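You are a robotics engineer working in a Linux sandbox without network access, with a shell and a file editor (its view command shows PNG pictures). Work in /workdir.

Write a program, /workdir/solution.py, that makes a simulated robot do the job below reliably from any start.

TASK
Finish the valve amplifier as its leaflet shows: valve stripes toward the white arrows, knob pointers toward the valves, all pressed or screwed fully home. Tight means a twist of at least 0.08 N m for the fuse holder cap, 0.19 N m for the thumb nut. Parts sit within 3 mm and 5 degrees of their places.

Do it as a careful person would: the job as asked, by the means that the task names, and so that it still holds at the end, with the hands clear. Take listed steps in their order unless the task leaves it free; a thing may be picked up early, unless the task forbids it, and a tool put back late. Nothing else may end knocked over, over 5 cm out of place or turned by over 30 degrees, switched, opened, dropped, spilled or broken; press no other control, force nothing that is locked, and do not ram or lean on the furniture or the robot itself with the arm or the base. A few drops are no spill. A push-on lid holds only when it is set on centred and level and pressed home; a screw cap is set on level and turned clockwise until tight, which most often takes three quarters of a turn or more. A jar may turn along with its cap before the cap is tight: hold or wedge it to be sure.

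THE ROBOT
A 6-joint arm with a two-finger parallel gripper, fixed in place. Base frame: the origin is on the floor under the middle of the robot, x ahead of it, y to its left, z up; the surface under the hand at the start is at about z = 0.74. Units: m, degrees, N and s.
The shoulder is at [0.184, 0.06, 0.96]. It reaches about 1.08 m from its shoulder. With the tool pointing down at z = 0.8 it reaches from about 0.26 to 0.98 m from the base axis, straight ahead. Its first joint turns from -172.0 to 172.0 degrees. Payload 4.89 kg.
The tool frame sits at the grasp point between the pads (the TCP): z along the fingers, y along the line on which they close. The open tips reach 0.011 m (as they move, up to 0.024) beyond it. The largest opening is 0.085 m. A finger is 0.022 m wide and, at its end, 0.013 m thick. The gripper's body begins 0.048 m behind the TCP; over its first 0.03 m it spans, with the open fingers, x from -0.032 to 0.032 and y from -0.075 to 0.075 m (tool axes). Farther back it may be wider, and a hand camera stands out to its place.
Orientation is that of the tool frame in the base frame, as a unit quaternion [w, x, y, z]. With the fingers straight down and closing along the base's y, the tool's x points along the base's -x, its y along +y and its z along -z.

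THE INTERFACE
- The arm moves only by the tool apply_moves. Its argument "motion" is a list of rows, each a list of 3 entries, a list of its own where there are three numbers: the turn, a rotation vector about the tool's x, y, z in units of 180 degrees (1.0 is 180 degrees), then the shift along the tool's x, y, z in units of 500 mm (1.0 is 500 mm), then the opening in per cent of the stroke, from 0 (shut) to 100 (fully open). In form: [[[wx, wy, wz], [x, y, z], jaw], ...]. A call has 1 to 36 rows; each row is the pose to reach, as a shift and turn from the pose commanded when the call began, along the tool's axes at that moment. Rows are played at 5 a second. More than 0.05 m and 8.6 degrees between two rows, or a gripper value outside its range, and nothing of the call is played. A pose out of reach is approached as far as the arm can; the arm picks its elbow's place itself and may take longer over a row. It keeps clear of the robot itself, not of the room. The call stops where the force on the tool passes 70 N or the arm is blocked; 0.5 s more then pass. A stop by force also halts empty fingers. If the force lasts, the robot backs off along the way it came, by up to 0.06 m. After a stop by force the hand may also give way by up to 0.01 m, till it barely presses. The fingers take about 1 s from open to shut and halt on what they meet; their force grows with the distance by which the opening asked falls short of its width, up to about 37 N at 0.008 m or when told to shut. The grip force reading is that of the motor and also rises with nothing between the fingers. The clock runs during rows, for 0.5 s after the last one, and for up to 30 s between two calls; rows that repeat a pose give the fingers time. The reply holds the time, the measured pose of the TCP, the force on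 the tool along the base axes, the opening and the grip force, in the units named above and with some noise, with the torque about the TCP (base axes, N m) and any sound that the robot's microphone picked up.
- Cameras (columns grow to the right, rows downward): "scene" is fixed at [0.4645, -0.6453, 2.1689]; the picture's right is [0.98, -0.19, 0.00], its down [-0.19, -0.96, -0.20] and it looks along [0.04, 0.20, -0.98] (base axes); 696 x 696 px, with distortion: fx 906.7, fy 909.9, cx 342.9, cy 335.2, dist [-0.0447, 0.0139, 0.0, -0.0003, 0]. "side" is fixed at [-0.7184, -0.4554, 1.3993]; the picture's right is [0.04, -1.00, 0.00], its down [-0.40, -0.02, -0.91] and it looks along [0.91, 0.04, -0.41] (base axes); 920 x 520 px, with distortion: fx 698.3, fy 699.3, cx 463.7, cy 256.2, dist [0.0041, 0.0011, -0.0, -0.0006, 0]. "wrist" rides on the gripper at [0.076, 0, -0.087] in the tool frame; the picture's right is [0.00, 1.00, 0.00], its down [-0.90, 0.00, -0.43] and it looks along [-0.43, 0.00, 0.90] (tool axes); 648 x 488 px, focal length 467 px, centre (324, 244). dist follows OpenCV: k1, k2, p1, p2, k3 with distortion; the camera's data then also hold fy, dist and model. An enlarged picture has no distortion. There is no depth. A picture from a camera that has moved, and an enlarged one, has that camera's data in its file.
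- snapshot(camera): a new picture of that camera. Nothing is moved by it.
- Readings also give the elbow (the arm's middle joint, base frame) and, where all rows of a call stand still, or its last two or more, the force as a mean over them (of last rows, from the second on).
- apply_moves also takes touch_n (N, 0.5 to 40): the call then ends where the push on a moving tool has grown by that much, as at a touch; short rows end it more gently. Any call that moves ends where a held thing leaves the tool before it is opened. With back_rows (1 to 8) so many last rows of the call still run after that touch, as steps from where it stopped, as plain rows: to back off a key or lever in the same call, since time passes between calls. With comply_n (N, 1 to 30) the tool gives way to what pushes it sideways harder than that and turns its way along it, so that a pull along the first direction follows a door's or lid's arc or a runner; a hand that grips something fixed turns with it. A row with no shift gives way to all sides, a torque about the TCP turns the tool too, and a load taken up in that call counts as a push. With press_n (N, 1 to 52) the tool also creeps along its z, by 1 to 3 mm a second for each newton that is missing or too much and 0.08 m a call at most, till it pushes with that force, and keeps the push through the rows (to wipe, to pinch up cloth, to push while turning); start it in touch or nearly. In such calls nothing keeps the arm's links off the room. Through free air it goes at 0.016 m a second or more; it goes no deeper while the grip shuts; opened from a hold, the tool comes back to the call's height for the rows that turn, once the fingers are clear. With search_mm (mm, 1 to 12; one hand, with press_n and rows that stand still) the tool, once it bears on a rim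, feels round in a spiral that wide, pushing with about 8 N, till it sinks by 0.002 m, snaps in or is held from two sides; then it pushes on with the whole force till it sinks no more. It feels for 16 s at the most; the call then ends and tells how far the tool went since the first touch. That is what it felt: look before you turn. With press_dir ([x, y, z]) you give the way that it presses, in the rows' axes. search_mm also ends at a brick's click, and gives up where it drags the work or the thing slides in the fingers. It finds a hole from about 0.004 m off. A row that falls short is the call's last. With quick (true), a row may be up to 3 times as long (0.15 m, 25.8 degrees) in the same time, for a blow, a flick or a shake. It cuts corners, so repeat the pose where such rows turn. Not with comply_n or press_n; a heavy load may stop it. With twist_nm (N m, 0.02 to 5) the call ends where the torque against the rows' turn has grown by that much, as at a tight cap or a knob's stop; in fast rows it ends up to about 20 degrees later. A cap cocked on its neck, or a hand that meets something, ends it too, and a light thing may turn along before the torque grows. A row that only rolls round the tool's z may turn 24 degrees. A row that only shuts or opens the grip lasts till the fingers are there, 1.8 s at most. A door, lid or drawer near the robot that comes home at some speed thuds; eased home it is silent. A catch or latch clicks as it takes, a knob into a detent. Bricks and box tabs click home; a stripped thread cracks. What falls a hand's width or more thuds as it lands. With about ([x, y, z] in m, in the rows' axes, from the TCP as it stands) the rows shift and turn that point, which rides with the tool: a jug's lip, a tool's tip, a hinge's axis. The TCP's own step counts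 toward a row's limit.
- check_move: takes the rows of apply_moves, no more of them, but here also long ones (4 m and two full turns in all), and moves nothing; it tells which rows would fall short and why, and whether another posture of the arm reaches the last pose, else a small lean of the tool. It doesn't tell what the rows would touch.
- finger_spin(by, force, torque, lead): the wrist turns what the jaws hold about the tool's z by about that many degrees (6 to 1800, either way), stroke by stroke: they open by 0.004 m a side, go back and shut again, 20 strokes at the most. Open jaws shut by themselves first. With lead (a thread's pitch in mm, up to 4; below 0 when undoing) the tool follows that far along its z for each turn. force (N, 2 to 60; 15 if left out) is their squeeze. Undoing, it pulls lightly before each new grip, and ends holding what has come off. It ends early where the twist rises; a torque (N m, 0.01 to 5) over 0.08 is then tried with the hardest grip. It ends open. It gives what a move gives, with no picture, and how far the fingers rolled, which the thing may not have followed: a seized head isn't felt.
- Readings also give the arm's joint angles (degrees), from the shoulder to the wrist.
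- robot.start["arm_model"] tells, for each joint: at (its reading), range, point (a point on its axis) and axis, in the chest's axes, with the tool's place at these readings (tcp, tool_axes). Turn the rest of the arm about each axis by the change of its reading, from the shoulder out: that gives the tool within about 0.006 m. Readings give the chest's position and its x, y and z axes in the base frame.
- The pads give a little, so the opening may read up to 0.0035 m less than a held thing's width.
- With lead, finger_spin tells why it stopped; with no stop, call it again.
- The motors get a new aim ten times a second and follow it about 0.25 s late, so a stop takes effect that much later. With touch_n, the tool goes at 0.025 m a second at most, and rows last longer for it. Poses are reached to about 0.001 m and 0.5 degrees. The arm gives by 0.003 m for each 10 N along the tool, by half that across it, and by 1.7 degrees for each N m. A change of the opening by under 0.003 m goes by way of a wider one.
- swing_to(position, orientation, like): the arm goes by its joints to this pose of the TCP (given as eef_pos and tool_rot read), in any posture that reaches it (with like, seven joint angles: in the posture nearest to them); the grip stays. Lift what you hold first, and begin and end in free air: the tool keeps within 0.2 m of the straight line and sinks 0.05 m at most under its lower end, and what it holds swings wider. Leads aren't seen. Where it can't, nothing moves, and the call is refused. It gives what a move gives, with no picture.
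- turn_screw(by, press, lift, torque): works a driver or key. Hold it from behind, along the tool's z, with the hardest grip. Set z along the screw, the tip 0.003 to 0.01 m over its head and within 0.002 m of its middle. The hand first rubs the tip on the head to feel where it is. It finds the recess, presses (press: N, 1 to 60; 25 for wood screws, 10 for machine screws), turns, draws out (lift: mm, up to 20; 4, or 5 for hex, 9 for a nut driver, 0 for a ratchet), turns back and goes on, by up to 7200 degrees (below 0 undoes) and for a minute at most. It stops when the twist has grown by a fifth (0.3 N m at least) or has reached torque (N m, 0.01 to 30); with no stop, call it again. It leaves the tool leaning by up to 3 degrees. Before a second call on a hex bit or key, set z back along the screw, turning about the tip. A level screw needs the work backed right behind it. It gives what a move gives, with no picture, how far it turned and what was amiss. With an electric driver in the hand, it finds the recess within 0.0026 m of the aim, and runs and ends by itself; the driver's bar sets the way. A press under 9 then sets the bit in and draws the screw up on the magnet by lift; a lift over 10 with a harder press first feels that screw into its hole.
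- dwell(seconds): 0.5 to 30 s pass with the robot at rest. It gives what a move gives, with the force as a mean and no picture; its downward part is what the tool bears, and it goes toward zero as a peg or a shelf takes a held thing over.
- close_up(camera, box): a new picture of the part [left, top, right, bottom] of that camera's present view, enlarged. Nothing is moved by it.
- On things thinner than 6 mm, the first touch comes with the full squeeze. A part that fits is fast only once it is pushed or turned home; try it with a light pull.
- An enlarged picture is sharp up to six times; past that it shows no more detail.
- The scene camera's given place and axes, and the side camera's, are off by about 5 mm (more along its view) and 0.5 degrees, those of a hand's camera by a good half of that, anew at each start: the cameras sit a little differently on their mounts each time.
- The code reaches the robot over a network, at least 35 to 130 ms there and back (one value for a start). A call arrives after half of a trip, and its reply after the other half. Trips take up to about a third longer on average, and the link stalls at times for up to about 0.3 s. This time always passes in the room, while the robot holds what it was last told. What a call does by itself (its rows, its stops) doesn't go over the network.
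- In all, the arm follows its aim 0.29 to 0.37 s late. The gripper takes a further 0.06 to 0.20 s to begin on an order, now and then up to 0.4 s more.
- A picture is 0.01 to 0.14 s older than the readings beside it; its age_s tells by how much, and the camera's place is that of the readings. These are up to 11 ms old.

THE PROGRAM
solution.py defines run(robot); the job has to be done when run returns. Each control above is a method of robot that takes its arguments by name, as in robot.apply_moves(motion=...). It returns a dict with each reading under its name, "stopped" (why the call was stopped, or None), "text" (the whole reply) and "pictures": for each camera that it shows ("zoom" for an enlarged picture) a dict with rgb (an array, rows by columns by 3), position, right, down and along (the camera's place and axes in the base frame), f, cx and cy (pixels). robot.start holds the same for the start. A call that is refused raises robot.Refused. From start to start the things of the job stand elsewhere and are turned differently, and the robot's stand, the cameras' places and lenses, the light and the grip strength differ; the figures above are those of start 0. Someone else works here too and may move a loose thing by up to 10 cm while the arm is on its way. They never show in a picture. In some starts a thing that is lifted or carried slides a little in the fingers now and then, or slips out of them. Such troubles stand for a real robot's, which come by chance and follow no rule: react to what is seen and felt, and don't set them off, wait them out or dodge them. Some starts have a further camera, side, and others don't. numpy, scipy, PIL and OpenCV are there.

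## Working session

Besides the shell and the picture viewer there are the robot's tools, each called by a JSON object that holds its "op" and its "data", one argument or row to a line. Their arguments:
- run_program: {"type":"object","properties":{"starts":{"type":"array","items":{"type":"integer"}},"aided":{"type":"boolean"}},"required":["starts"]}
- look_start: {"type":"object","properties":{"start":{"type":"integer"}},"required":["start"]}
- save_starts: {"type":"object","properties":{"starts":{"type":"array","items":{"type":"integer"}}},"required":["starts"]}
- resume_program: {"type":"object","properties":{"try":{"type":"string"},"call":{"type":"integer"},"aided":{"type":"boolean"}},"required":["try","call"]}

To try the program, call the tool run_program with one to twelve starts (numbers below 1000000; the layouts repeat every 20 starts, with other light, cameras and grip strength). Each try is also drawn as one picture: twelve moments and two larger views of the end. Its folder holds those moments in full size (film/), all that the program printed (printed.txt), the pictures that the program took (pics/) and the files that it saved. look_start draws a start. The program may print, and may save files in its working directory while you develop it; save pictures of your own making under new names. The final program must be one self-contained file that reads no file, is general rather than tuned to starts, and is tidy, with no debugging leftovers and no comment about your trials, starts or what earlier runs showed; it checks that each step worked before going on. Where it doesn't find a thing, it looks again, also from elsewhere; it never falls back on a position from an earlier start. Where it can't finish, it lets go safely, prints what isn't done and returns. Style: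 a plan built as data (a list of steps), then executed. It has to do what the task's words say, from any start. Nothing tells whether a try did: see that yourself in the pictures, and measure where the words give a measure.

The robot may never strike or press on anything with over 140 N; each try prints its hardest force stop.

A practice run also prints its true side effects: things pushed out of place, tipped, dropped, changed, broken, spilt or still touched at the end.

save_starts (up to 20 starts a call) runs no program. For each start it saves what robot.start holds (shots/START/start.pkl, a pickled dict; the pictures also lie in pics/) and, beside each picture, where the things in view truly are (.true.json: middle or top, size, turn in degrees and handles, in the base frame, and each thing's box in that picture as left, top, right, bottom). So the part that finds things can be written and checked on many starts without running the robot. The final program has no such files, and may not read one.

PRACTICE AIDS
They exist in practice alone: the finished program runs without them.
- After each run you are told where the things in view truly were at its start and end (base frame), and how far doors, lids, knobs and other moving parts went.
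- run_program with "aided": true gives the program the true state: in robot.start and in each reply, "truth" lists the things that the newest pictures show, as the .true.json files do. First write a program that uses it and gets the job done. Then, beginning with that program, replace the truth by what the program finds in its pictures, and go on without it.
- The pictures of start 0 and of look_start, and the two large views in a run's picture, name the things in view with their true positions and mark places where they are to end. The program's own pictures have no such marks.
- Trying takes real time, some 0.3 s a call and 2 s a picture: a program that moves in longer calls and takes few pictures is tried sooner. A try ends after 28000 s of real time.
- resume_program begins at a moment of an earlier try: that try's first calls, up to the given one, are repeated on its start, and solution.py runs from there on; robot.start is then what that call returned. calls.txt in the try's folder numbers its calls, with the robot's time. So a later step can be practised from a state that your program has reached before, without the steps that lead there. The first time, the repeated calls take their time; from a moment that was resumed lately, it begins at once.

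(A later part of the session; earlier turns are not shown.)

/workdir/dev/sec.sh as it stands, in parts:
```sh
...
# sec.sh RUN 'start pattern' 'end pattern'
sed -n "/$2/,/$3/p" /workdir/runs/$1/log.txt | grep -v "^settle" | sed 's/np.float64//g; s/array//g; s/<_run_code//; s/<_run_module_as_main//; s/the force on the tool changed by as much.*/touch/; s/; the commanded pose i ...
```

{"op": "run_program", "data": {
  "starts": [0,23,25,27,31,32,34,35,37,39],
  "aided": true
}}

```text
start 0: the program ran to its end; ended at 550 s after 245 calls; force stops 0; side effects: none; picture: runs/017_start0/film.png
truly, at the start (base frame, m): amplifier chassis middle [0.527, -0.407, 0.841], turned -147.0 degrees; fuse middle [0.571, -0.081, 0.76], turned -133.0 degrees; valve guard middle [0.802, -0.134, 0.747], turned -41.0 degrees; short preamp valve middle [0.608, -0.117, 0.785], turned -118.0 degrees; valve shield can middle [0.42, -0.634, 0.782], turned -123.0 degrees; short preamp valve middle [0.69, -0.194, 0.785], turned -153.0 degrees; valve shield can middle [0.386, -0.705, 0.782], turned -139.0 degrees; tall power valve middle [0.649, -0.155, 0.796], turned -158.0 degrees; tall power valve middle [0.771, -0.271, 0.796], turned -123.0 degrees; bulbous rectifier valve middle [0.73, -0.232, 0.802], turned -103.0 degrees; pointer knob middle [0.305, -0.351, 0.749], turned -106.0 degrees; pointer knob middle [0.233, -0.644, 0.749], turned -138.0 degrees; pointer knob middle [0.232, -0.424, 0.749], turned -108.0 degrees; pointer knob middle [0.201, -0.57, 0.749], turned -71.0 degrees; lamp jewel middle [0.288, -0.406, 0.75], turned -127.0 degrees; fuse holder cap middle [0.292, -0.609, 0.755], turned -100.0 degrees
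truly, at the end (base frame, m): amplifier chassis middle [0.527, -0.407, 0.841], turned -147.0 degrees; fuse middle [0.571, -0.081, 0.76], turned -133.0 degrees; valve guard middle [0.802, -0.134, 0.747], turned -41.0 degrees; short preamp valve middle [0.611, -0.346, 0.842], turned -147.0 degrees; valve shield can middle [0.42, -0.634, 0.782], turned -123.0 degrees; short preamp valve middle [0.568, -0.375, 0.842], turned -147.0 degrees; valve shield can middle [0.386, -0.705, 0.782], turned -139.0 degrees; tall power valve middle [0.649, -0.155, 0.796], turned -158.0 degrees; tall power valve middle [0.771, -0.271, 0.796], turned -123.0 degrees; bulbous rectifier valve middle [0.73, -0.232, 0.802], turned -103.0 degrees; pointer knob middle [0.305, -0.351, 0.749], turned -106.0 degrees; pointer knob middle [0.233, -0.644, 0.749], turned -138.0 degrees; pointer knob middle [0.232, -0.424, 0.749], turned -108.0 degrees; pointer knob middle [0.201, -0.57, 0.749], turned -71.0 degrees; lamp jewel middle [0.288, -0.406, 0.75], turned -127.0 degrees; fuse holder cap middle [0.292, -0.609, 0.755], turned -100.0 degrees
short valve: the short valve did not sit right
tall valve: the tall valve did not sit right
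tall valve: the tall valve is not where it was seen
tall valve: the tall valve is not where it was seen
tall valve: the tall valve is not where it was seen
tall valve: the tall valve is not where it was seen
tall valve: the tall valve is not where it was seen
Stopped: the tall valve could not be fitted
Not done: the tall valve on socket 3
Not done: the tall valve on socket 4
Not done: the rectifier valve on socket 5
Not done: the shield can on valve 1
Not done: the shield can on valve 2
Not done: the red knob on shaft 1
Not done: the black knob on shaft 2
Not done: the black knob on shaft 3
Not done: the red knob on shaft 4
Not done: the lamp jewel on the lamp
Not done: the fuse on the fuse holder
Not done: the fuse holder cap on the fuse holder
Not done: the valve guard on the posts
Not done: the thumb nut on the left post
Not done: the thumb nut on the right post

start 23: the program ran to its end; ended at 1548 s after 787 calls; force stops 0; side effects: none; picture: runs/017_start23/film.png
truly, at the start (base frame, m): amplifier chassis middle [0.539, -0.305, 0.841], turned -97.0 degrees; fuse middle [0.48, -0.045, 0.76], turned -93.0 degrees; valve guard middle [0.549, 0.069, 0.747], turned -4.0 degrees; short preamp valve middle [0.532, -0.048, 0.785], turned -78.0 degrees; valve shield can middle [0.581, -0.643, 0.782], turned -94.0 degrees; short preamp valve middle [0.644, -0.053, 0.785], turned -113.0 degrees; valve shield can middle [0.695, -0.551, 0.782], turned -117.0 degrees; tall power valve middle [0.588, -0.05, 0.796], turned -118.0 degrees; tall power valve middle [0.756, -0.059, 0.796], turned -83.0 degrees; bulbous rectifier valve middle [0.7, -0.056, 0.802], turned -63.0 degrees; pointer knob middle [0.522, -0.631, 0.749], turned -57.0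 degrees; pointer knob middle [0.394, -0.524, 0.749], turned -93.0 degrees; pointer knob middle [0.44, -0.591, 0.749], turned -103.0 degrees; pointer knob middle [0.414, -0.659, 0.749], turned -52.0 degrees; lamp jewel middle [0.507, -0.566, 0.75], turned -63.0 degrees; fuse holder cap middle [0.521, -0.688, 0.755], turned -109.0 degrees
truly, at the end (base frame, m): amplifier chassis middle [0.539, -0.305, 0.841], turned -97.0 degrees; fuse middle [0.461, -0.431, 0.821], turned -57.0 degrees; valve guard middle [0.535, -0.304, 0.922], turned -97.0 degrees; short preamp valve middle [0.547, -0.201, 0.842], turned -96.0 degrees; valve shield can middle [0.541, -0.252, 0.844], turned -144.0 degrees; short preamp valve middle [0.541, -0.252, 0.842], turned -98.0 degrees; valve shield can middle [0.547, -0.201, 0.844], turned -26.0 degrees; tall power valve middle [0.534, -0.304, 0.853], turned -97.0 degrees; tall power valve middle [0.528, -0.356, 0.853], turned -97.0 degrees; bulbous rectifier valve middle [0.521, -0.407, 0.858], turned -98.0 degrees; pointer knob middle [0.474, -0.323, 0.815], turned -98.0 degrees; pointer knob middle [0.487, -0.22, 0.815], turned -96.0 degrees; pointer knob middle [0.481, -0.271, 0.815], turned -97.0 degrees; pointer knob middle [0.494, -0.168, 0.815], turned -96.0 degrees; lamp jewel middle [0.468, -0.378, 0.812], turned -8.0 degrees; fuse holder cap middle [0.461, -0.431, 0.827], turned 118.0 degrees
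black knob: the black knob is not where it was seen
The amplifier is finished.

start 25: the program ran to its end; ended at 1913 s after 848 calls; force stops 0; side effects: none; picture: runs/017_start25/film.png
truly, at the start (base frame, m): amplifier chassis middle [0.487, -0.402, 0.841], turned -127.0 degrees; fuse middle [0.59, -0.12, 0.76], turned -132.0 degrees; valve guard middle [0.792, -0.144, 0.747], turned -49.0 degrees; short preamp valve middle [0.628, -0.154, 0.785], turned -117.0 degrees; valve shield can middle [0.505, -0.616, 0.782], turned -122.0 degrees; short preamp valve middle [0.712, -0.229, 0.785], turned -152.0 degrees; valve shield can middle [0.403, -0.738, 0.782], turned -143.0 degrees; tall power valve middle [0.67, -0.191, 0.796], turned -157.0 degrees; tall power valve middle [0.796, -0.303, 0.796], turned -122.0 degrees; bulbous rectifier valve middle [0.754, -0.266, 0.802], turned -102.0 degrees; pointer knob middle [0.211, -0.471, 0.749], turned -100.0 degrees; pointer knob middle [0.151, -0.526, 0.749], turned -177.0 degrees; pointer knob middle [0.266, -0.498, 0.749], turned -127.0 degrees; pointer knob middle [0.181, -0.58, 0.749], turned -89.0 degrees; lamp jewel middle [0.394, -0.625, 0.75], turned -144.0 degrees; fuse holder cap middle [0.265, -0.602, 0.755], turned -146.0 degrees
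truly, at the end (base frame, m): amplifier chassis middle [0.487, -0.402, 0.841], turned -127.0 degrees; fuse middle [0.356, -0.473, 0.821], turned -97.0 degrees; valve guard middle [0.487, -0.404, 0.93], turned -124.0 degrees; short preamp valve middle [0.545, -0.316, 0.842], turned -127.0 degrees; valve shield can middle [0.514, -0.357, 0.844], turned -177.0 degrees; short preamp valve middle [0.514, -0.357, 0.841], turned -126.0 degrees; valve shield can middle [0.545, -0.316, 0.844], turned -53.0 degrees; tall power valve middle [0.483, -0.399, 0.852], turned -127.0 degrees; tall power valve middle [0.452, -0.441, 0.853], turned -127.0 degrees; bulbous rectifier valve middle [0.42, -0.482, 0.859], turned -127.0 degrees; pointer knob middle [0.421, -0.386, 0.815], turned -127.0 degrees; pointer knob middle [0.484, -0.302, 0.815], turned -127.0 degrees; pointer knob middle [0.453, -0.344, 0.815], turned -127.0 degrees; pointer knob middle [0.515, -0.261, 0.815], turned -127.0 degrees; lamp jewel middle [0.388, -0.431, 0.812], turned 176.0 degrees; fuse holder cap middle [0.356, -0.473, 0.827], turned 89.0 degrees
tall valve: the tall valve is not where it was seen
tall valve: no tall valve was found
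thumb nut: the thumb nut did not go in
thumb nut: the thumb nut did not go in
thumb nut: the thumb nut did not go in
thumb nut: the thumb nut did not go in
thumb nut: the thumb nut did not go in
thumb nut: the thumb nut did not go in
Stopped: the thumb nut could not be fitted
Not done: the thumb nut on the right post

start 27: the program ran to its end; ended at 394 s after 194 calls; force stops 0; side effects: none; picture: runs/017_start27/film.png
truly, at the start (base frame, m): amplifier chassis middle [0.5, -0.395, 0.841], turned -147.0 degrees; fuse middle [0.582, -0.114, 0.76], turned -137.0 degrees; valve guard middle [0.798, -0.153, 0.747], turned -53.0 degrees; short preamp valve middle [0.618, -0.152, 0.785], turned -122.0 degrees; valve shield can middle [0.312, -0.645, 0.782], turned -138.0 degrees; short preamp valve middle [0.695, -0.233, 0.785], turned -157.0 degrees; valve shield can middle [0.378, -0.68, 0.782], turned -128.0 degrees; tall power valve middle [0.657, -0.193, 0.796], turned -162.0 degrees; tall power valve middle [0.772, -0.315, 0.796], turned -127.0 degrees; bulbous rectifier valve middle [0.734, -0.274, 0.802], turned -107.0 degrees; pointer knob middle [0.22, -0.462, 0.749], turned -93.0 degrees; pointer knob middle [0.179, -0.54, 0.749], turned -161.0 degrees; pointer knob middle [0.282, -0.523, 0.749], turned -147.0 degrees; pointer knob middle [0.245, -0.579, 0.749], turned -106.0 degrees; lamp jewel middle [0.335, -0.564, 0.75], turned -140.0 degrees; fuse holder cap middle [0.271, -0.616, 0.755], turned -140.0 degrees
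truly, at the end (base frame, m): amplifier chassis middle [0.5, -0.395, 0.841], turned -147.0 degrees; fuse middle [0.582, -0.114, 0.76], turned -137.0 degrees; valve guard middle [0.798, -0.153, 0.747], turned -53.0 degrees; short preamp valve middle [0.584, -0.334, 0.842], turned -146.0 degrees; valve shield can middle [0.312, -0.645, 0.782], turned -138.0 degrees; short preamp valve middle [0.541, -0.362, 0.842], turned -146.0 degrees; valve shield can middle [0.378, -0.68, 0.782], turned -128.0 degrees; tall power valve middle [0.498, -0.391, 0.853], turned -146.0 degrees; tall power valve middle [0.772, -0.315, 0.796], turned -127.0 degrees; bulbous rectifier valve middle [0.734, -0.274, 0.802], turned -107.0 degrees; pointer knob middle [0.22, -0.462, 0.749], turned -93.0 degrees; pointer knob middle [0.179, -0.54, 0.749], turned -161.0 degrees; pointer knob middle [0.282, -0.523, 0.749], turned -147.0 degrees; pointer knob middle [0.245, -0.579, 0.749], turned -106.0 degrees; lamp jewel middle [0.335, -0.564, 0.75], turned -140.0 degrees; fuse holder cap middle [0.271, -0.616, 0.755], turned -140.0 degrees
tall valve: the fingers missed the tall valve
tall valve: the tall valve is not where it was seen
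tall valve: the tall valve is not where it was seen
tall valve: the tall valve is not where it was seen
tall valve: the tall valve is not where it was seen
tall valve: the tall valve is not where it was seen
Stopped: the tall valve could not be fitted
Not done: the tall valve on socket 4
Not done: the rectifier valve on socket 5
Not done: the shield can on valve 1
Not done: the shield can on valve 2
Not done: the red knob on shaft 1
Not done: the black knob on shaft 2
Not done: the black knob on shaft 3
Not done: the red knob on shaft 4
Not done: the lamp jewel on the lamp
Not done: the fuse on the fuse holder
Not done: the fuse holder cap on the fuse holder
Not done: the valve guard on the posts
Not done: the thumb nut on the left post
Not done: the thumb nut on the right post

start 31: the program ran to its end; ended at 1414 s after 649 calls; force stops 0; side effects: none; picture: runs/017_start31/film.png
truly, at the start (base frame, m): amplifier chassis middle [0.513, -0.4, 0.841], turned -140.0 degrees; fuse middle [0.619, -0.133, 0.76], turned -135.0 degrees; valve guard middle [0.814, -0.169, 0.747], turned -45.0 degrees; short preamp valve middle [0.656, -0.17, 0.785], turned -120.0 degrees; valve shield can middle [0.413, -0.637, 0.782], turned -149.0 degrees; short preamp valve middle [0.735, -0.249, 0.785], turned -155.0 degrees; valve shield can middle [0.294, -0.712, 0.782], turned -146.0 degrees; tall power valve middle [0.695, -0.209, 0.796], turned -160.0 degrees; tall power valve middle [0.813, -0.329, 0.796], turned -125.0 degrees; bulbous rectifier valve middle [0.774, -0.289, 0.802], turned -105.0 degrees; pointer knob middle [0.234, -0.475, 0.749], turned -151.0 degrees; pointer knob middle [0.173, -0.598, 0.749], turned -146.0 degrees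; pointer knob middle [0.294, -0.383, 0.749], turned -96.0 degrees; pointer knob middle [0.164, -0.495, 0.749], turned -116.0 degrees; lamp jewel middle [0.324, -0.558, 0.75], turned -130.0 degrees; fuse holder cap middle [0.309, -0.642, 0.755], turned -116.0 degrees
truly, at the end (base frame, m): amplifier chassis middle [0.513, -0.4, 0.841], turned -140.0 degrees; fuse middle [0.369, -0.439, 0.821], turned -100.0 degrees; valve guard middle [0.51, -0.396, 0.922], turned -140.0 degrees; short preamp valve middle [0.589, -0.329, 0.842], turned -140.0 degrees; valve shield can middle [0.549, -0.362, 0.844], turned 166.0 degrees; short preamp valve middle [0.549, -0.362, 0.841], turned -140.0 degrees; valve shield can middle [0.589, -0.329, 0.844], turned -56.0 degrees; tall power valve middle [0.51, -0.396, 0.852], turned -140.0 degrees; tall power valve middle [0.47, -0.429, 0.853], turned -139.0 degrees; bulbous rectifier valve middle [0.43, -0.463, 0.859], turned -140.0 degrees; pointer knob middle [0.453, -0.369, 0.815], turned -140.0 degrees; pointer knob middle [0.533, -0.302, 0.815], turned -140.0 degrees; pointer knob middle [0.493, -0.335, 0.815], turned -140.0 degrees; pointer knob middle [0.572, -0.268, 0.815], turned -139.0 degrees; lamp jewel middle [0.41, -0.405, 0.812], turned -45.0 degrees; fuse holder cap middle [0.37, -0.439, 0.827], turned 116.0 degrees
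The amplifier is finished.

start 32: the program ran to its end; ended at 1372 s after 681 calls; force stops 0; side effects: none; picture: runs/017_start32/film.png
truly, at the start (base frame, m): amplifier chassis middle [0.522, -0.406, 0.841], turned -150.0 degrees; fuse middle [0.567, -0.101, 0.76], turned -129.0 degrees; valve guard middle [0.83, -0.181, 0.747], turned -42.0 degrees; short preamp valve middle [0.608, -0.134, 0.785], turned -114.0 degrees; valve shield can middle [0.411, -0.662, 0.782], turned -127.0 degrees; short preamp valve middle [0.694, -0.205, 0.785], turned -149.0 degrees; valve shield can middle [0.218, -0.661, 0.782], turned -128.0 degrees; tall power valve middle [0.651, -0.17, 0.796], turned -154.0 degrees; tall power valve middle [0.781, -0.276, 0.796], turned -119.0 degrees; bulbous rectifier valve middle [0.738, -0.241, 0.802], turned -99.0 degrees; pointer knob middle [0.194, -0.463, 0.749], turned -135.0 degrees; pointer knob middle [0.174, -0.52, 0.749], turned -146.0 degrees; pointer knob middle [0.276, -0.384, 0.749], turned -130.0 degrees; pointer knob middle [0.262, -0.509, 0.749], turned -85.0 degrees; lamp jewel middle [0.287, -0.587, 0.75], turned -109.0 degrees; fuse holder cap middle [0.2, -0.604, 0.755], turned -121.0 degrees
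truly, at the end (base frame, m): amplifier chassis middle [0.522, -0.406, 0.841], turned -150.0 degrees; fuse middle [0.374, -0.42, 0.821], turned -96.0 degrees; valve guard middle [0.519, -0.402, 0.922], turned 30.0 degrees; short preamp valve middle [0.609, -0.35, 0.842], turned -151.0 degrees; valve shield can middle [0.609, -0.35, 0.844], turned -43.0 degrees; short preamp valve middle [0.564, -0.376, 0.842], turned -150.0 degrees; valve shield can middle [0.564, -0.376, 0.844], turned 172.0 degrees; tall power valve middle [0.519, -0.402, 0.853], turned -150.0 degrees; tall power valve middle [0.474, -0.427, 0.853], turned -150.0 degrees; bulbous rectifier valve middle [0.429, -0.453, 0.859], turned -151.0 degrees; pointer knob middle [0.468, -0.365, 0.815], turned -149.0 degrees; pointer knob middle [0.558, -0.313, 0.815], turned -150.0 degrees; pointer knob middle [0.513, -0.339, 0.815], turned -150.0 degrees; pointer knob middle [0.604, -0.288, 0.815], turned -150.0 degrees; lamp jewel middle [0.42, -0.393, 0.812], turned -84.0 degrees; fuse holder cap middle [0.374, -0.419, 0.827], turned 106.0 degrees
The amplifier is finished.

start 34: the program ran to its end; ended at 1442 s after 706 calls; force stops 0; side effects: none; picture: runs/017_start34/film.png
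truly, at the start (base frame, m): amplifier chassis middle [0.512, -0.365, 0.841], turned -134.0 degrees; fuse middle [0.562, -0.088, 0.76], turned -133.0 degrees; valve guard middle [0.802, -0.166, 0.747], turned -54.0 degrees; short preamp valve middle [0.6, -0.123, 0.785], turned -118.0 degrees; valve shield can middle [0.504, -0.59, 0.782], turned -122.0 degrees; short preamp valve middle [0.682, -0.199, 0.785], turned -153.0 degrees; valve shield can middle [0.484, -0.69, 0.782], turned -117.0 degrees; tall power valve middle [0.641, -0.161, 0.796], turned -158.0 degrees; tall power valve middle [0.764, -0.275, 0.796], turned -123.0 degrees; bulbous rectifier valve middle [0.723, -0.237, 0.802], turned -103.0 degrees; pointer knob middle [0.27, -0.459, 0.749], turned -120.0 degrees; pointer knob middle [0.199, -0.474, 0.749], turned -176.0 degrees; pointer knob middle [0.234, -0.505, 0.749], turned -135.0 degrees; pointer knob middle [0.297, -0.645, 0.749], turned -72.0 degrees; lamp jewel middle [0.434, -0.627, 0.75], turned -164.0 degrees; fuse holder cap middle [0.33, -0.703, 0.755], turned -114.0 degrees
truly, at the end (base frame, m): amplifier chassis middle [0.512, -0.365, 0.841], turned -134.0 degrees; fuse middle [0.374, -0.418, 0.821], turned -98.0 degrees; valve guard middle [0.509, -0.362, 0.922], turned -134.0 degrees; short preamp valve middle [0.581, -0.286, 0.842], turned -135.0 degrees; valve shield can middle [0.581, -0.286, 0.844], turned -31.0 degrees; short preamp valve middle [0.545, -0.324, 0.842], turned -134.0 degrees; valve shield can middle [0.545, -0.324, 0.844], turned -172.0 degrees; tall power valve middle [0.509, -0.361, 0.853], turned -134.0 degrees; tall power valve middle [0.473, -0.399, 0.853], turned -132.0 degrees; bulbous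 rectifier valve middle [0.436, -0.436, 0.859], turned -137.0 degrees; pointer knob middle [0.45, -0.34, 0.815], turned -134.0 degrees; pointer knob middle [0.522, -0.265, 0.815], turned -135.0 degrees; pointer knob middle [0.486, -0.303, 0.815], turned -134.0 degrees; pointer knob middle [0.558, -0.228, 0.815], turned -134.0 degrees; lamp jewel middle [0.411, -0.38, 0.812], turned -139.0 degrees; fuse holder cap middle [0.374, -0.419, 0.827], turned 113.0 degrees
The amplifier is finished.

start 35: the program ran to its end; ended at 1457 s after 692 calls; force stops 0; side effects: none; picture: runs/017_start35/film.png
truly, at the start (base frame, m): amplifier chassis middle [0.488, -0.4, 0.841], turned -131.0 degrees; fuse middle [0.635, -0.156, 0.76], turned -136.0 degrees; valve guard middle [0.746, -0.148, 0.747], turned -43.0 degrees; short preamp valve middle [0.671, -0.193, 0.785], turned -121.0 degrees; valve shield can middle [0.415, -0.666, 0.782], turned -140.0 degrees; short preamp valve middle [0.749, -0.274, 0.785], turned -156.0 degrees; valve shield can middle [0.363, -0.716, 0.782], turned -105.0 degrees; tall power valve middle [0.71, -0.233, 0.796], turned -161.0 degrees; tall power valve middle [0.827, -0.354, 0.796], turned -126.0 degrees; bulbous rectifier valve middle [0.788, -0.314, 0.802], turned -106.0 degrees; pointer knob middle [0.253, -0.484, 0.749], turned -138.0 degrees; pointer knob middle [0.149, -0.554, 0.749], turned -156.0 degrees; pointer knob middle [0.281, -0.412, 0.749], turned -127.0 degrees; pointer knob middle [0.206, -0.576, 0.749], turned -128.0 degrees; lamp jewel middle [0.267, -0.551, 0.75], turned -164.0 degrees; fuse holder cap middle [0.256, -0.635, 0.755], turned -131.0 degrees
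truly, at the end (base frame, m): amplifier chassis middle [0.488, -0.4, 0.841], turned -131.0 degrees; fuse middle [0.353, -0.461, 0.821], turned -102.0 degrees; valve guard middle [0.485, -0.396, 0.922], turned -131.0 degrees; short preamp valve middle [0.552, -0.318, 0.842], turned -133.0 degrees; valve shield can middle [0.552, -0.318, 0.844], turned -85.0 degrees; short preamp valve middle [0.518, -0.357, 0.841], turned -131.0 degrees; valve shield can middle [0.518, -0.357, 0.844], turned -160.0 degrees; tall power valve middle [0.484, -0.397, 0.852], turned -131.0 degrees; tall power valve middle [0.45, -0.436, 0.853], turned -131.0 degrees; bulbous rectifier valve middle [0.416, -0.475, 0.859], turned -132.0 degrees; pointer knob middle [0.424, -0.379, 0.815], turned -131.0 degrees; pointer knob middle [0.492, -0.3, 0.815], turned -132.0 degrees; pointer knob middle [0.458, -0.34, 0.815], turned -131.0 degrees; pointer knob middle [0.526, -0.261, 0.815], turned -132.0 degrees; lamp jewel middle [0.388, -0.421, 0.812], turned -99.0 degrees; fuse holder cap middle [0.353, -0.462, 0.827], turned 110.0 degrees
The amplifier is finished.

start 37: the program ran to its end; ended at 682 s after 346 calls; force stops 0; side effects: none; picture: runs/017_start37/film.png
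truly, at the start (base frame, m): amplifier chassis middle [0.436, -0.354, 0.841], turned -134.0 degrees; fuse middle [0.556, -0.118, 0.76], turned -138.0 degrees; valve guard middle [0.812, -0.141, 0.747], turned -46.0 degrees; short preamp valve middle [0.59, -0.157, 0.785], turned -123.0 degrees; valve shield can middle [0.389, -0.639, 0.782], turned -121.0 degrees; short preamp valve middle [0.664, -0.241, 0.785], turned -158.0 degrees; valve shield can middle [0.239, -0.683, 0.782], turned -145.0 degrees; tall power valve middle [0.627, -0.199, 0.796], turned -163.0 degrees; tall power valve middle [0.739, -0.325, 0.796], turned -128.0 degrees; bulbous rectifier valve middle [0.701, -0.283, 0.802], turned -108.0 degrees; pointer knob middle [0.201, -0.469, 0.749], turned -136.0 degrees; pointer knob middle [0.198, -0.604, 0.749], turned -131.0 degrees; pointer knob middle [0.249, -0.5, 0.749], turned -139.0 degrees; pointer knob middle [0.207, -0.535, 0.749], turned -98.0 degrees; lamp jewel middle [0.336, -0.58, 0.75], turned -103.0 degrees; fuse holder cap middle [0.284, -0.602, 0.755], turned -125.0 degrees
truly, at the end (base frame, m): amplifier chassis middle [0.436, -0.354, 0.841], turned -134.0 degrees; fuse middle [0.556, -0.118, 0.76], turned -138.0 degrees; valve guard middle [0.812, -0.141, 0.747], turned -46.0 degrees; short preamp valve middle [0.504, -0.275, 0.842], turned -135.0 degrees; valve shield can middle [0.468, -0.313, 0.844], turned -175.0 degrees; short preamp valve middle [0.468, -0.313, 0.841], turned -134.0 degrees; valve shield can middle [0.504, -0.275, 0.844], turned -56.0 degrees; tall power valve middle [0.433, -0.35, 0.853], turned -134.0 degrees; tall power valve middle [0.397, -0.388, 0.853], turned -134.0 degrees; bulbous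 rectifier valve middle [0.361, -0.426, 0.859], turned -133.0 degrees; pointer knob middle [0.201, -0.469, 0.749], turned -136.0 degrees; pointer knob middle [0.445, -0.255, 0.815], turned -134.0 degrees; pointer knob middle [0.249, -0.5, 0.749], turned -139.0 degrees; pointer knob middle [0.481, -0.217, 0.815], turned -134.0 degrees; lamp jewel middle [0.336, -0.58, 0.75], turned -103.0 degrees; fuse holder cap middle [0.284, -0.602, 0.755], turned -125.0 degrees
black knob: the fingers met something beside the black knob
black knob: the fingers met something beside the black knob
black knob: the fingers met something beside the black knob
black knob: the fingers met something beside the black knob
black knob: the fingers met something beside the black knob
black knob: the fingers met something beside the black knob
Stopped: the black knob could not be fitted
Not done: the black knob on shaft 3
Not done: the red knob on shaft 4
Not done: the lamp jewel on the lamp
Not done: the fuse on the fuse holder
Not done: the fuse holder cap on the fuse holder
Not done: the valve guard on the posts
Not done: the thumb nut on the left post
Not done: the thumb nut on the right post

start 39: the program ran to its end; ended at 1434 s after 724 calls; force stops 0; side effects: none; picture: runs/017_start39/film.png
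truly, at the start (base frame, m): amplifier chassis middle [0.493, -0.361, 0.841], turned -124.0 degrees; fuse middle [0.605, -0.096, 0.76], turned -138.0 degrees; valve guard middle [0.827, -0.178, 0.747], turned -47.0 degrees; short preamp valve middle [0.64, -0.135, 0.785], turned -123.0 degrees; valve shield can middle [0.456, -0.665, 0.782], turned -124.0 degrees; short preamp valve middle [0.715, -0.218, 0.785], turned -158.0 degrees; valve shield can middle [0.429, -0.73, 0.782], turned -122.0 degrees; tall power valve middle [0.677, -0.177, 0.796], turned -163.0 degrees; tall power valve middle [0.79, -0.301, 0.796], turned -128.0 degrees; bulbous rectifier valve middle [0.753, -0.26, 0.802], turned -108.0 degrees; pointer knob middle [0.235, -0.485, 0.749], turned -95.0 degrees; pointer knob middle [0.185, -0.507, 0.749], turned -169.0 degrees; pointer knob middle [0.311, -0.514, 0.749], turned -136.0 degrees; pointer knob middle [0.28, -0.605, 0.749], turned -121.0 degrees; lamp jewel middle [0.265, -0.53, 0.75], turned -167.0 degrees; fuse holder cap middle [0.408, -0.632, 0.755], turned -107.0 degrees
truly, at the end (base frame, m): amplifier chassis middle [0.493, -0.361, 0.841], turned -124.0 degrees; fuse middle [0.366, -0.437, 0.821], turned -103.0 degrees; valve guard middle [0.489, -0.358, 0.922], turned -124.0 degrees; short preamp valve middle [0.548, -0.272, 0.842], turned -125.0 degrees; valve shield can middle [0.548, -0.272, 0.844], turned -4.0 degrees; short preamp valve middle [0.518, -0.315, 0.842], turned -124.0 degrees; valve shield can middle [0.518, -0.315, 0.844], turned -177.0 degrees; tall power valve middle [0.489, -0.358, 0.853], turned -125.0 degrees; tall power valve middle [0.46, -0.401, 0.853], turned -124.0 degrees; bulbous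 rectifier valve middle [0.43, -0.444, 0.859], turned -125.0 degrees; pointer knob middle [0.427, -0.348, 0.815], turned -124.0 degrees; pointer knob middle [0.457, -0.305, 0.815], turned -125.0 degrees; pointer knob middle [0.486, -0.262, 0.815], turned -124.0 degrees; pointer knob middle [0.515, -0.219, 0.815], turned -125.0 degrees; lamp jewel middle [0.396, -0.394, 0.812], turned -142.0 degrees; fuse holder cap middle [0.366, -0.438, 0.827], turned 128.0 degrees
The amplifier is finished.
```

```bash
cd /workdir; f() { grep -v "^settle" runs/$1/log.txt | sed 's/np.float64//g; s/array//g; s/<carry_out//; s/the force on the tool changed by as much.*/touch/; s/; the commanded pose is now the measured one//' ; }; f 017_start0 | grep -n "\*" | cut -c1-150 | sed -n '24,32p;62,110p'; echo; f 017_start27 | awk '/== tall valve 0/{n++} n==2' | head -60 | cut -c1-170
```

```text
69:  * hold short valve 0.62 [ -0.3   0.  -52.3] [-0.1  0.4  0.2] | truth [ 0.2 -0.1] top -0.1 yaw -147.0 tilt 0
70:  * mark 0.39 -120.07 -119.48
71:  * room [3.4] -59.93
75:  * lowered short valve 8.19 
77:  * pushed short valve [ 0.2 -0.2 -0.2] heard: snap 
83:  * gap short valve 0.64 [-0.2 -0.1 -0.4] 0.94 -0.11 | truth [0.  0.5] top -0.3 yaw -146.0 tilt 1
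88:  * pull 0.54 heard: snap heard: pop 
90:  * hold short valve 0.63 [  0.3   0.  -51.7] [ 0.   0.1 -0.6] | truth [-0.1 -0.6] top 0.1 yaw -146.0 tilt 1
91:  * mark 0.31 -119.90 -120.03
159:  * room [3.4] -59.80
163:  * lowered short valve 8.13 
165:  * pushed short valve [-0.1  0.  -0.4] heard: snap 
171:  * gap short valve 0.64 [-0.2 -0.2 -0.9] 0.93 -0.63 | truth [0.1 0.5] top 0.2 yaw -147.0 tilt 1
172:  * == short valve 0
175:  * inspect short valve 0.58 [-0.  -0.3  0. ] | truth [ 0.2 -0.3] top -0.2 yaw -153.0 tilt 0
176:  * mark 0.52 116.52 115.56
177:  * way 5.42 33.21
180:  * inspect short valve 0.60 [-0.2  0.1  0. ] | truth [ 0.4 -0.4] top -0.2 yaw -153.0 tilt 0
181:  * mark 0.62 116.89 116.52
185:  * hold short valve 0.58 [  0.3  -0.  -51.8] [-0.1  0.2 -0. ] | truth [ 0.4 -0.6] top -0.2 yaw -153.0 tilt 0
186:  * mark 0.07 -117.44 140.54
190:  * panel 0.68 [-0.1 -0.   0. ]
193:  * hold short valve 0.62 [  0.2   0.2 -51.8] [-0.  -0.2  0.1] | truth [ 0.5 -0.1] top -0.4 yaw -147.0 tilt 0
194:  * mark 0.56 140.64 140.54
195:  * room [5.] 39.36
199:  * lowered short valve 8.18 
201:  * pushed short valve [-0.1  0.3 -0.2] heard: snap 
207:  * gap short valve 0.64 [ 0.1  0.1 -0.3] 0.93 0.05 | truth [ 0.1 -0.2] top -0.4 yaw -147.0 tilt 0
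208:  * == tall valve 0
211:  * inspect tall valve 0.61 [-0.3 -0.5  0. ] | truth [0.2 0.4] top -0.2 yaw -158.0 tilt 0
212:  * mark 0.64 111.68 110.92
213:  * way 5.30 -46.63
216:  * inspect tall valve 0.63 [0.1 0.4 0. ] | truth [ 0. -0.] top -0.2 yaw -158.0 tilt 0
217:  * mark 0.65 111.34 111.68
221:  * hold tall valve 0.63 [  0.4   0.  -70. ] [ 0.1  0.1 -0. ] | truth [0.2 0. ] top -0.2 yaw -158.0 tilt 0
222:  * mark 0.71 -145.71 -145.59
226:  * panel 0.68 [-0.1  0.1  0. ]
229:  * hold tall valve 0.64 [  0.4   0.1 -70. ] [-0.   0.1  0.3] | truth [ 0.2 -0.1] top -0.3 yaw -146.0 tilt 0
230:  * mark 0.56 -145.27 -145.71
231:  * room [5.2] -34.73
235:  * lowered tall valve 8.32 
237:  * pushed tall valve [ 0.   0.5 -0.1] heard: snap 
243:  * gap tall valve 0.69 [ 0.2  0.1 -1. ] 0.89 0.16 | truth [-0.4  0.4] top 0.3 yaw -146.0 tilt 0
248:  * pull -0.12 heard: snap heard: pop 
250:  * hold tall valve 0.65 [  0.4  -0.  -69.5] [-0.3 -0.1 -0.5] | truth [-0.2  0.5] top -0.5 yaw -146.0 tilt 0
251:  * mark 0.62 -144.63 -145.55
252:  * !! the tall valve did not sit right
253:  * == tall valve 1
258:  * lowered tall valve 0.14 
263:  * panel 0.67 [0.2 0.  0. ]
266:  * rack 0.73
271:  * tall valve [1.5 1.4] 0.01 37.42
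272:  * tall valve [5.5 5.4] 0.70 -25.24
273:  * rectifier valve [5.2 5.2] 0.35 30.33
276:  * inspect tall valve 0.08 [-1.8 -0.7  0. ]
277:  * !! the tall valve is not where it was seen
278:  * == tall valve 2
283:  * panel 0.67 [ 0.1 -0.1  0. ]

  * == tall valve 0
travel<go<take t 251.2 [-261.9   32.6  166.4] h 74.5 F [-1.6 -0.6  0.2] Tz -0.01 w 44.3 0.1 
  # picture 40 look_at<inspect<take<push_on
  * inspect tall valve 0.46 [-0.8 -0.6  0. ] | truth [0.1 0.2] top 12.2 yaw -107.0 tilt 0
  * mark 0.37 161.82 162.96
  * way 6.77 -6.47
travel<go<grasp t 257.1 [-262.5   34.3  141.6] h -6.5 F [-0.3  0.1  0.8] Tz 0.01 w 44.3 0.0 
  # picture 41 look_at<inspect<grasp<take
  * inspect tall valve 0.48 [-0.5  0.2  0. ] | truth [ 0.7 -0. ] top 12.2 yaw -107.0 tilt 0
  * mark 0.35 167.25 161.82
feel<close_on<grasp t 262.8 [-261.2   32.1   90.1] h -6.5 F [-0.7 -0.2 -0.4] Tz -0.02 w 44.3 0.1 
set_jaw<close_on<grasp t 264.3 [-261.2   32.1   90.4] h -6.5 F [-0.5 -0.2  0.5] Tz -0.04 w 39.5 22.4 
  * !! the fingers missed the tall valve
  * == tall valve 1
set_jaw<clear_hand<recover t 265.5 [-261.2   32.1   90.4] h -6.5 F [-1.  -0.1  0. ] Tz 0.04 w 47.7 0.1 
move<clear_hand<recover t 268.4 [-261.2   31.9  120.4] h -6.5 F [0.3 0.9 0. ] Tz -0.01 w 47.7 0.0 
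travel<go<face t 272.2 [  1.8  -9.6 362.6] h -0.1 F [-0.2 -0.3 -0.3] Tz -0.01 w 47.7 0.0 
  # picture 42 see<see_from<follow_chassis<find_again
  * panel 0.69 [-0.2  0.2  0. ]
travel<go<face t 275.7 [-234.5   38.3  353.5] h 79.7 F [-0.1 -0.4  0. ] Tz -0.01 w 47.7 0.0 
  # picture 43 see<see_from<find_rack<find_again
  * rack 0.50
travel<go<face t 279.1 [-159.8 -153.5  247.4] h 50.0 F [-0.2  0.8 -0.5] Tz -0.02 w 47.7 0.0 
  # picture 44 see<find_rack<find_again<recover
travel<go<face t 282.6 [-293.8 -178.3  246.1] h -30.1 F [0.8 0.1 0.4] Tz 0.02 w 47.7 0.1 
  # picture 45 see<find_rack<find_again<recover
  * tall valve [1.6 1.6] 0.01 73.41
travel<go<face t 286.0 [-319.6  -94.6  394.1] h -0.3 F [-0.4 -0.1 -0.2] Tz 0.02 w 47.7 0.0 
  # picture 46 see<see_from<find_rack<find_again
  * rack 0.66
travel<go<face t 289.6 [-166.  -111.2  247.4] h 50.2 F [ 0.5 -0.2 -0.5] Tz 0.02 w 47.7 0.1 
  # picture 47 see<find_rack<find_again<recover
travel<go<face t 293.1 [-301.  -135.5  246.6] h -29.8 F [-0.8 -0.6  0.4] Tz -0.01 w 47.7 0.1 
  # picture 48 see<find_rack<find_again<recover
  * tall valve [1.6 1.5] 0.02 -88.91
  * rectifier valve [5.3 5.6] 0.34 29.55
travel<go<take t 297.4 [-232.6 -134.7  164.6] h -113.9 F [ 0.3 -0.6  0.2] Tz -0.01 w 44.1 0.0 
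  # picture 49 look_at<inspect<take<push_on
  * inspect tall valve 0.09 [2.4 2.8 0. ]
  * !! the tall valve is not where it was seen
  * == tall valve 2
set_jaw<clear_hand<recover t 298.9 [-232.6 -134.7  164.6] h -113.9 F [ 0.   0.5 -0.4] Tz -0.04 w 52.0 0.0 
move<clear_hand<recover t 301.9 [-232.9 -134.6  195.2] h -113.9 F [ 0.3 -1.  -0.1] Tz -0.02 w 52.0 0.0 
travel<go<face t 307.1 [ -0.   -7.3 364.6] h 0.2 F [0.2 0.3 0.3] Tz 0.0 w 52.0 0.0 
  # picture 50 see<see_from<follow_chassis<find_again
  * panel 0.69 [-0.3  0.   0. ]
travel<go<face t 310.7 [-235.    38.6  355.8] h 80.0 F [-0.2 -0.2 -0.2] Tz 0.01 w 52.0 0.0 
  # picture 51 see<see_from<find_rack<find_again
  * rack 0.59
travel<go<face t 313.9 [-166.3 -108.4  248.2] h 50.1 F [0.1 1.2 0.5] Tz 0.0 w 52.0 0.0 
  # picture 52 see<find_rack<find_again<recover
travel<go<face t 317.4 [-300.1 -132.3  248.2] h -29.9 F [-0.4 -0.3 -0.4] Tz 0.02 w 52.0 0.0 
  # picture 53 see<find_rack<find_again<recover
  * tall valve [1.6 1.5] 0.02 63.25
  * rectifier valve [5.4 5.6] 0.34 29.80
travel<go<take t 323.1 [-232.8 -135.1  165.9] h 108.4 F [0.1 0.7 0.1] Tz 0.02 w 43.8 0.1 
  # picture 54 look_at<inspect<take<push_on
  * inspect tall valve 0.10 [3.3 3.3 0. ]
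  * !! the tall valve is not where it was seen
  * == tall valve 3
```

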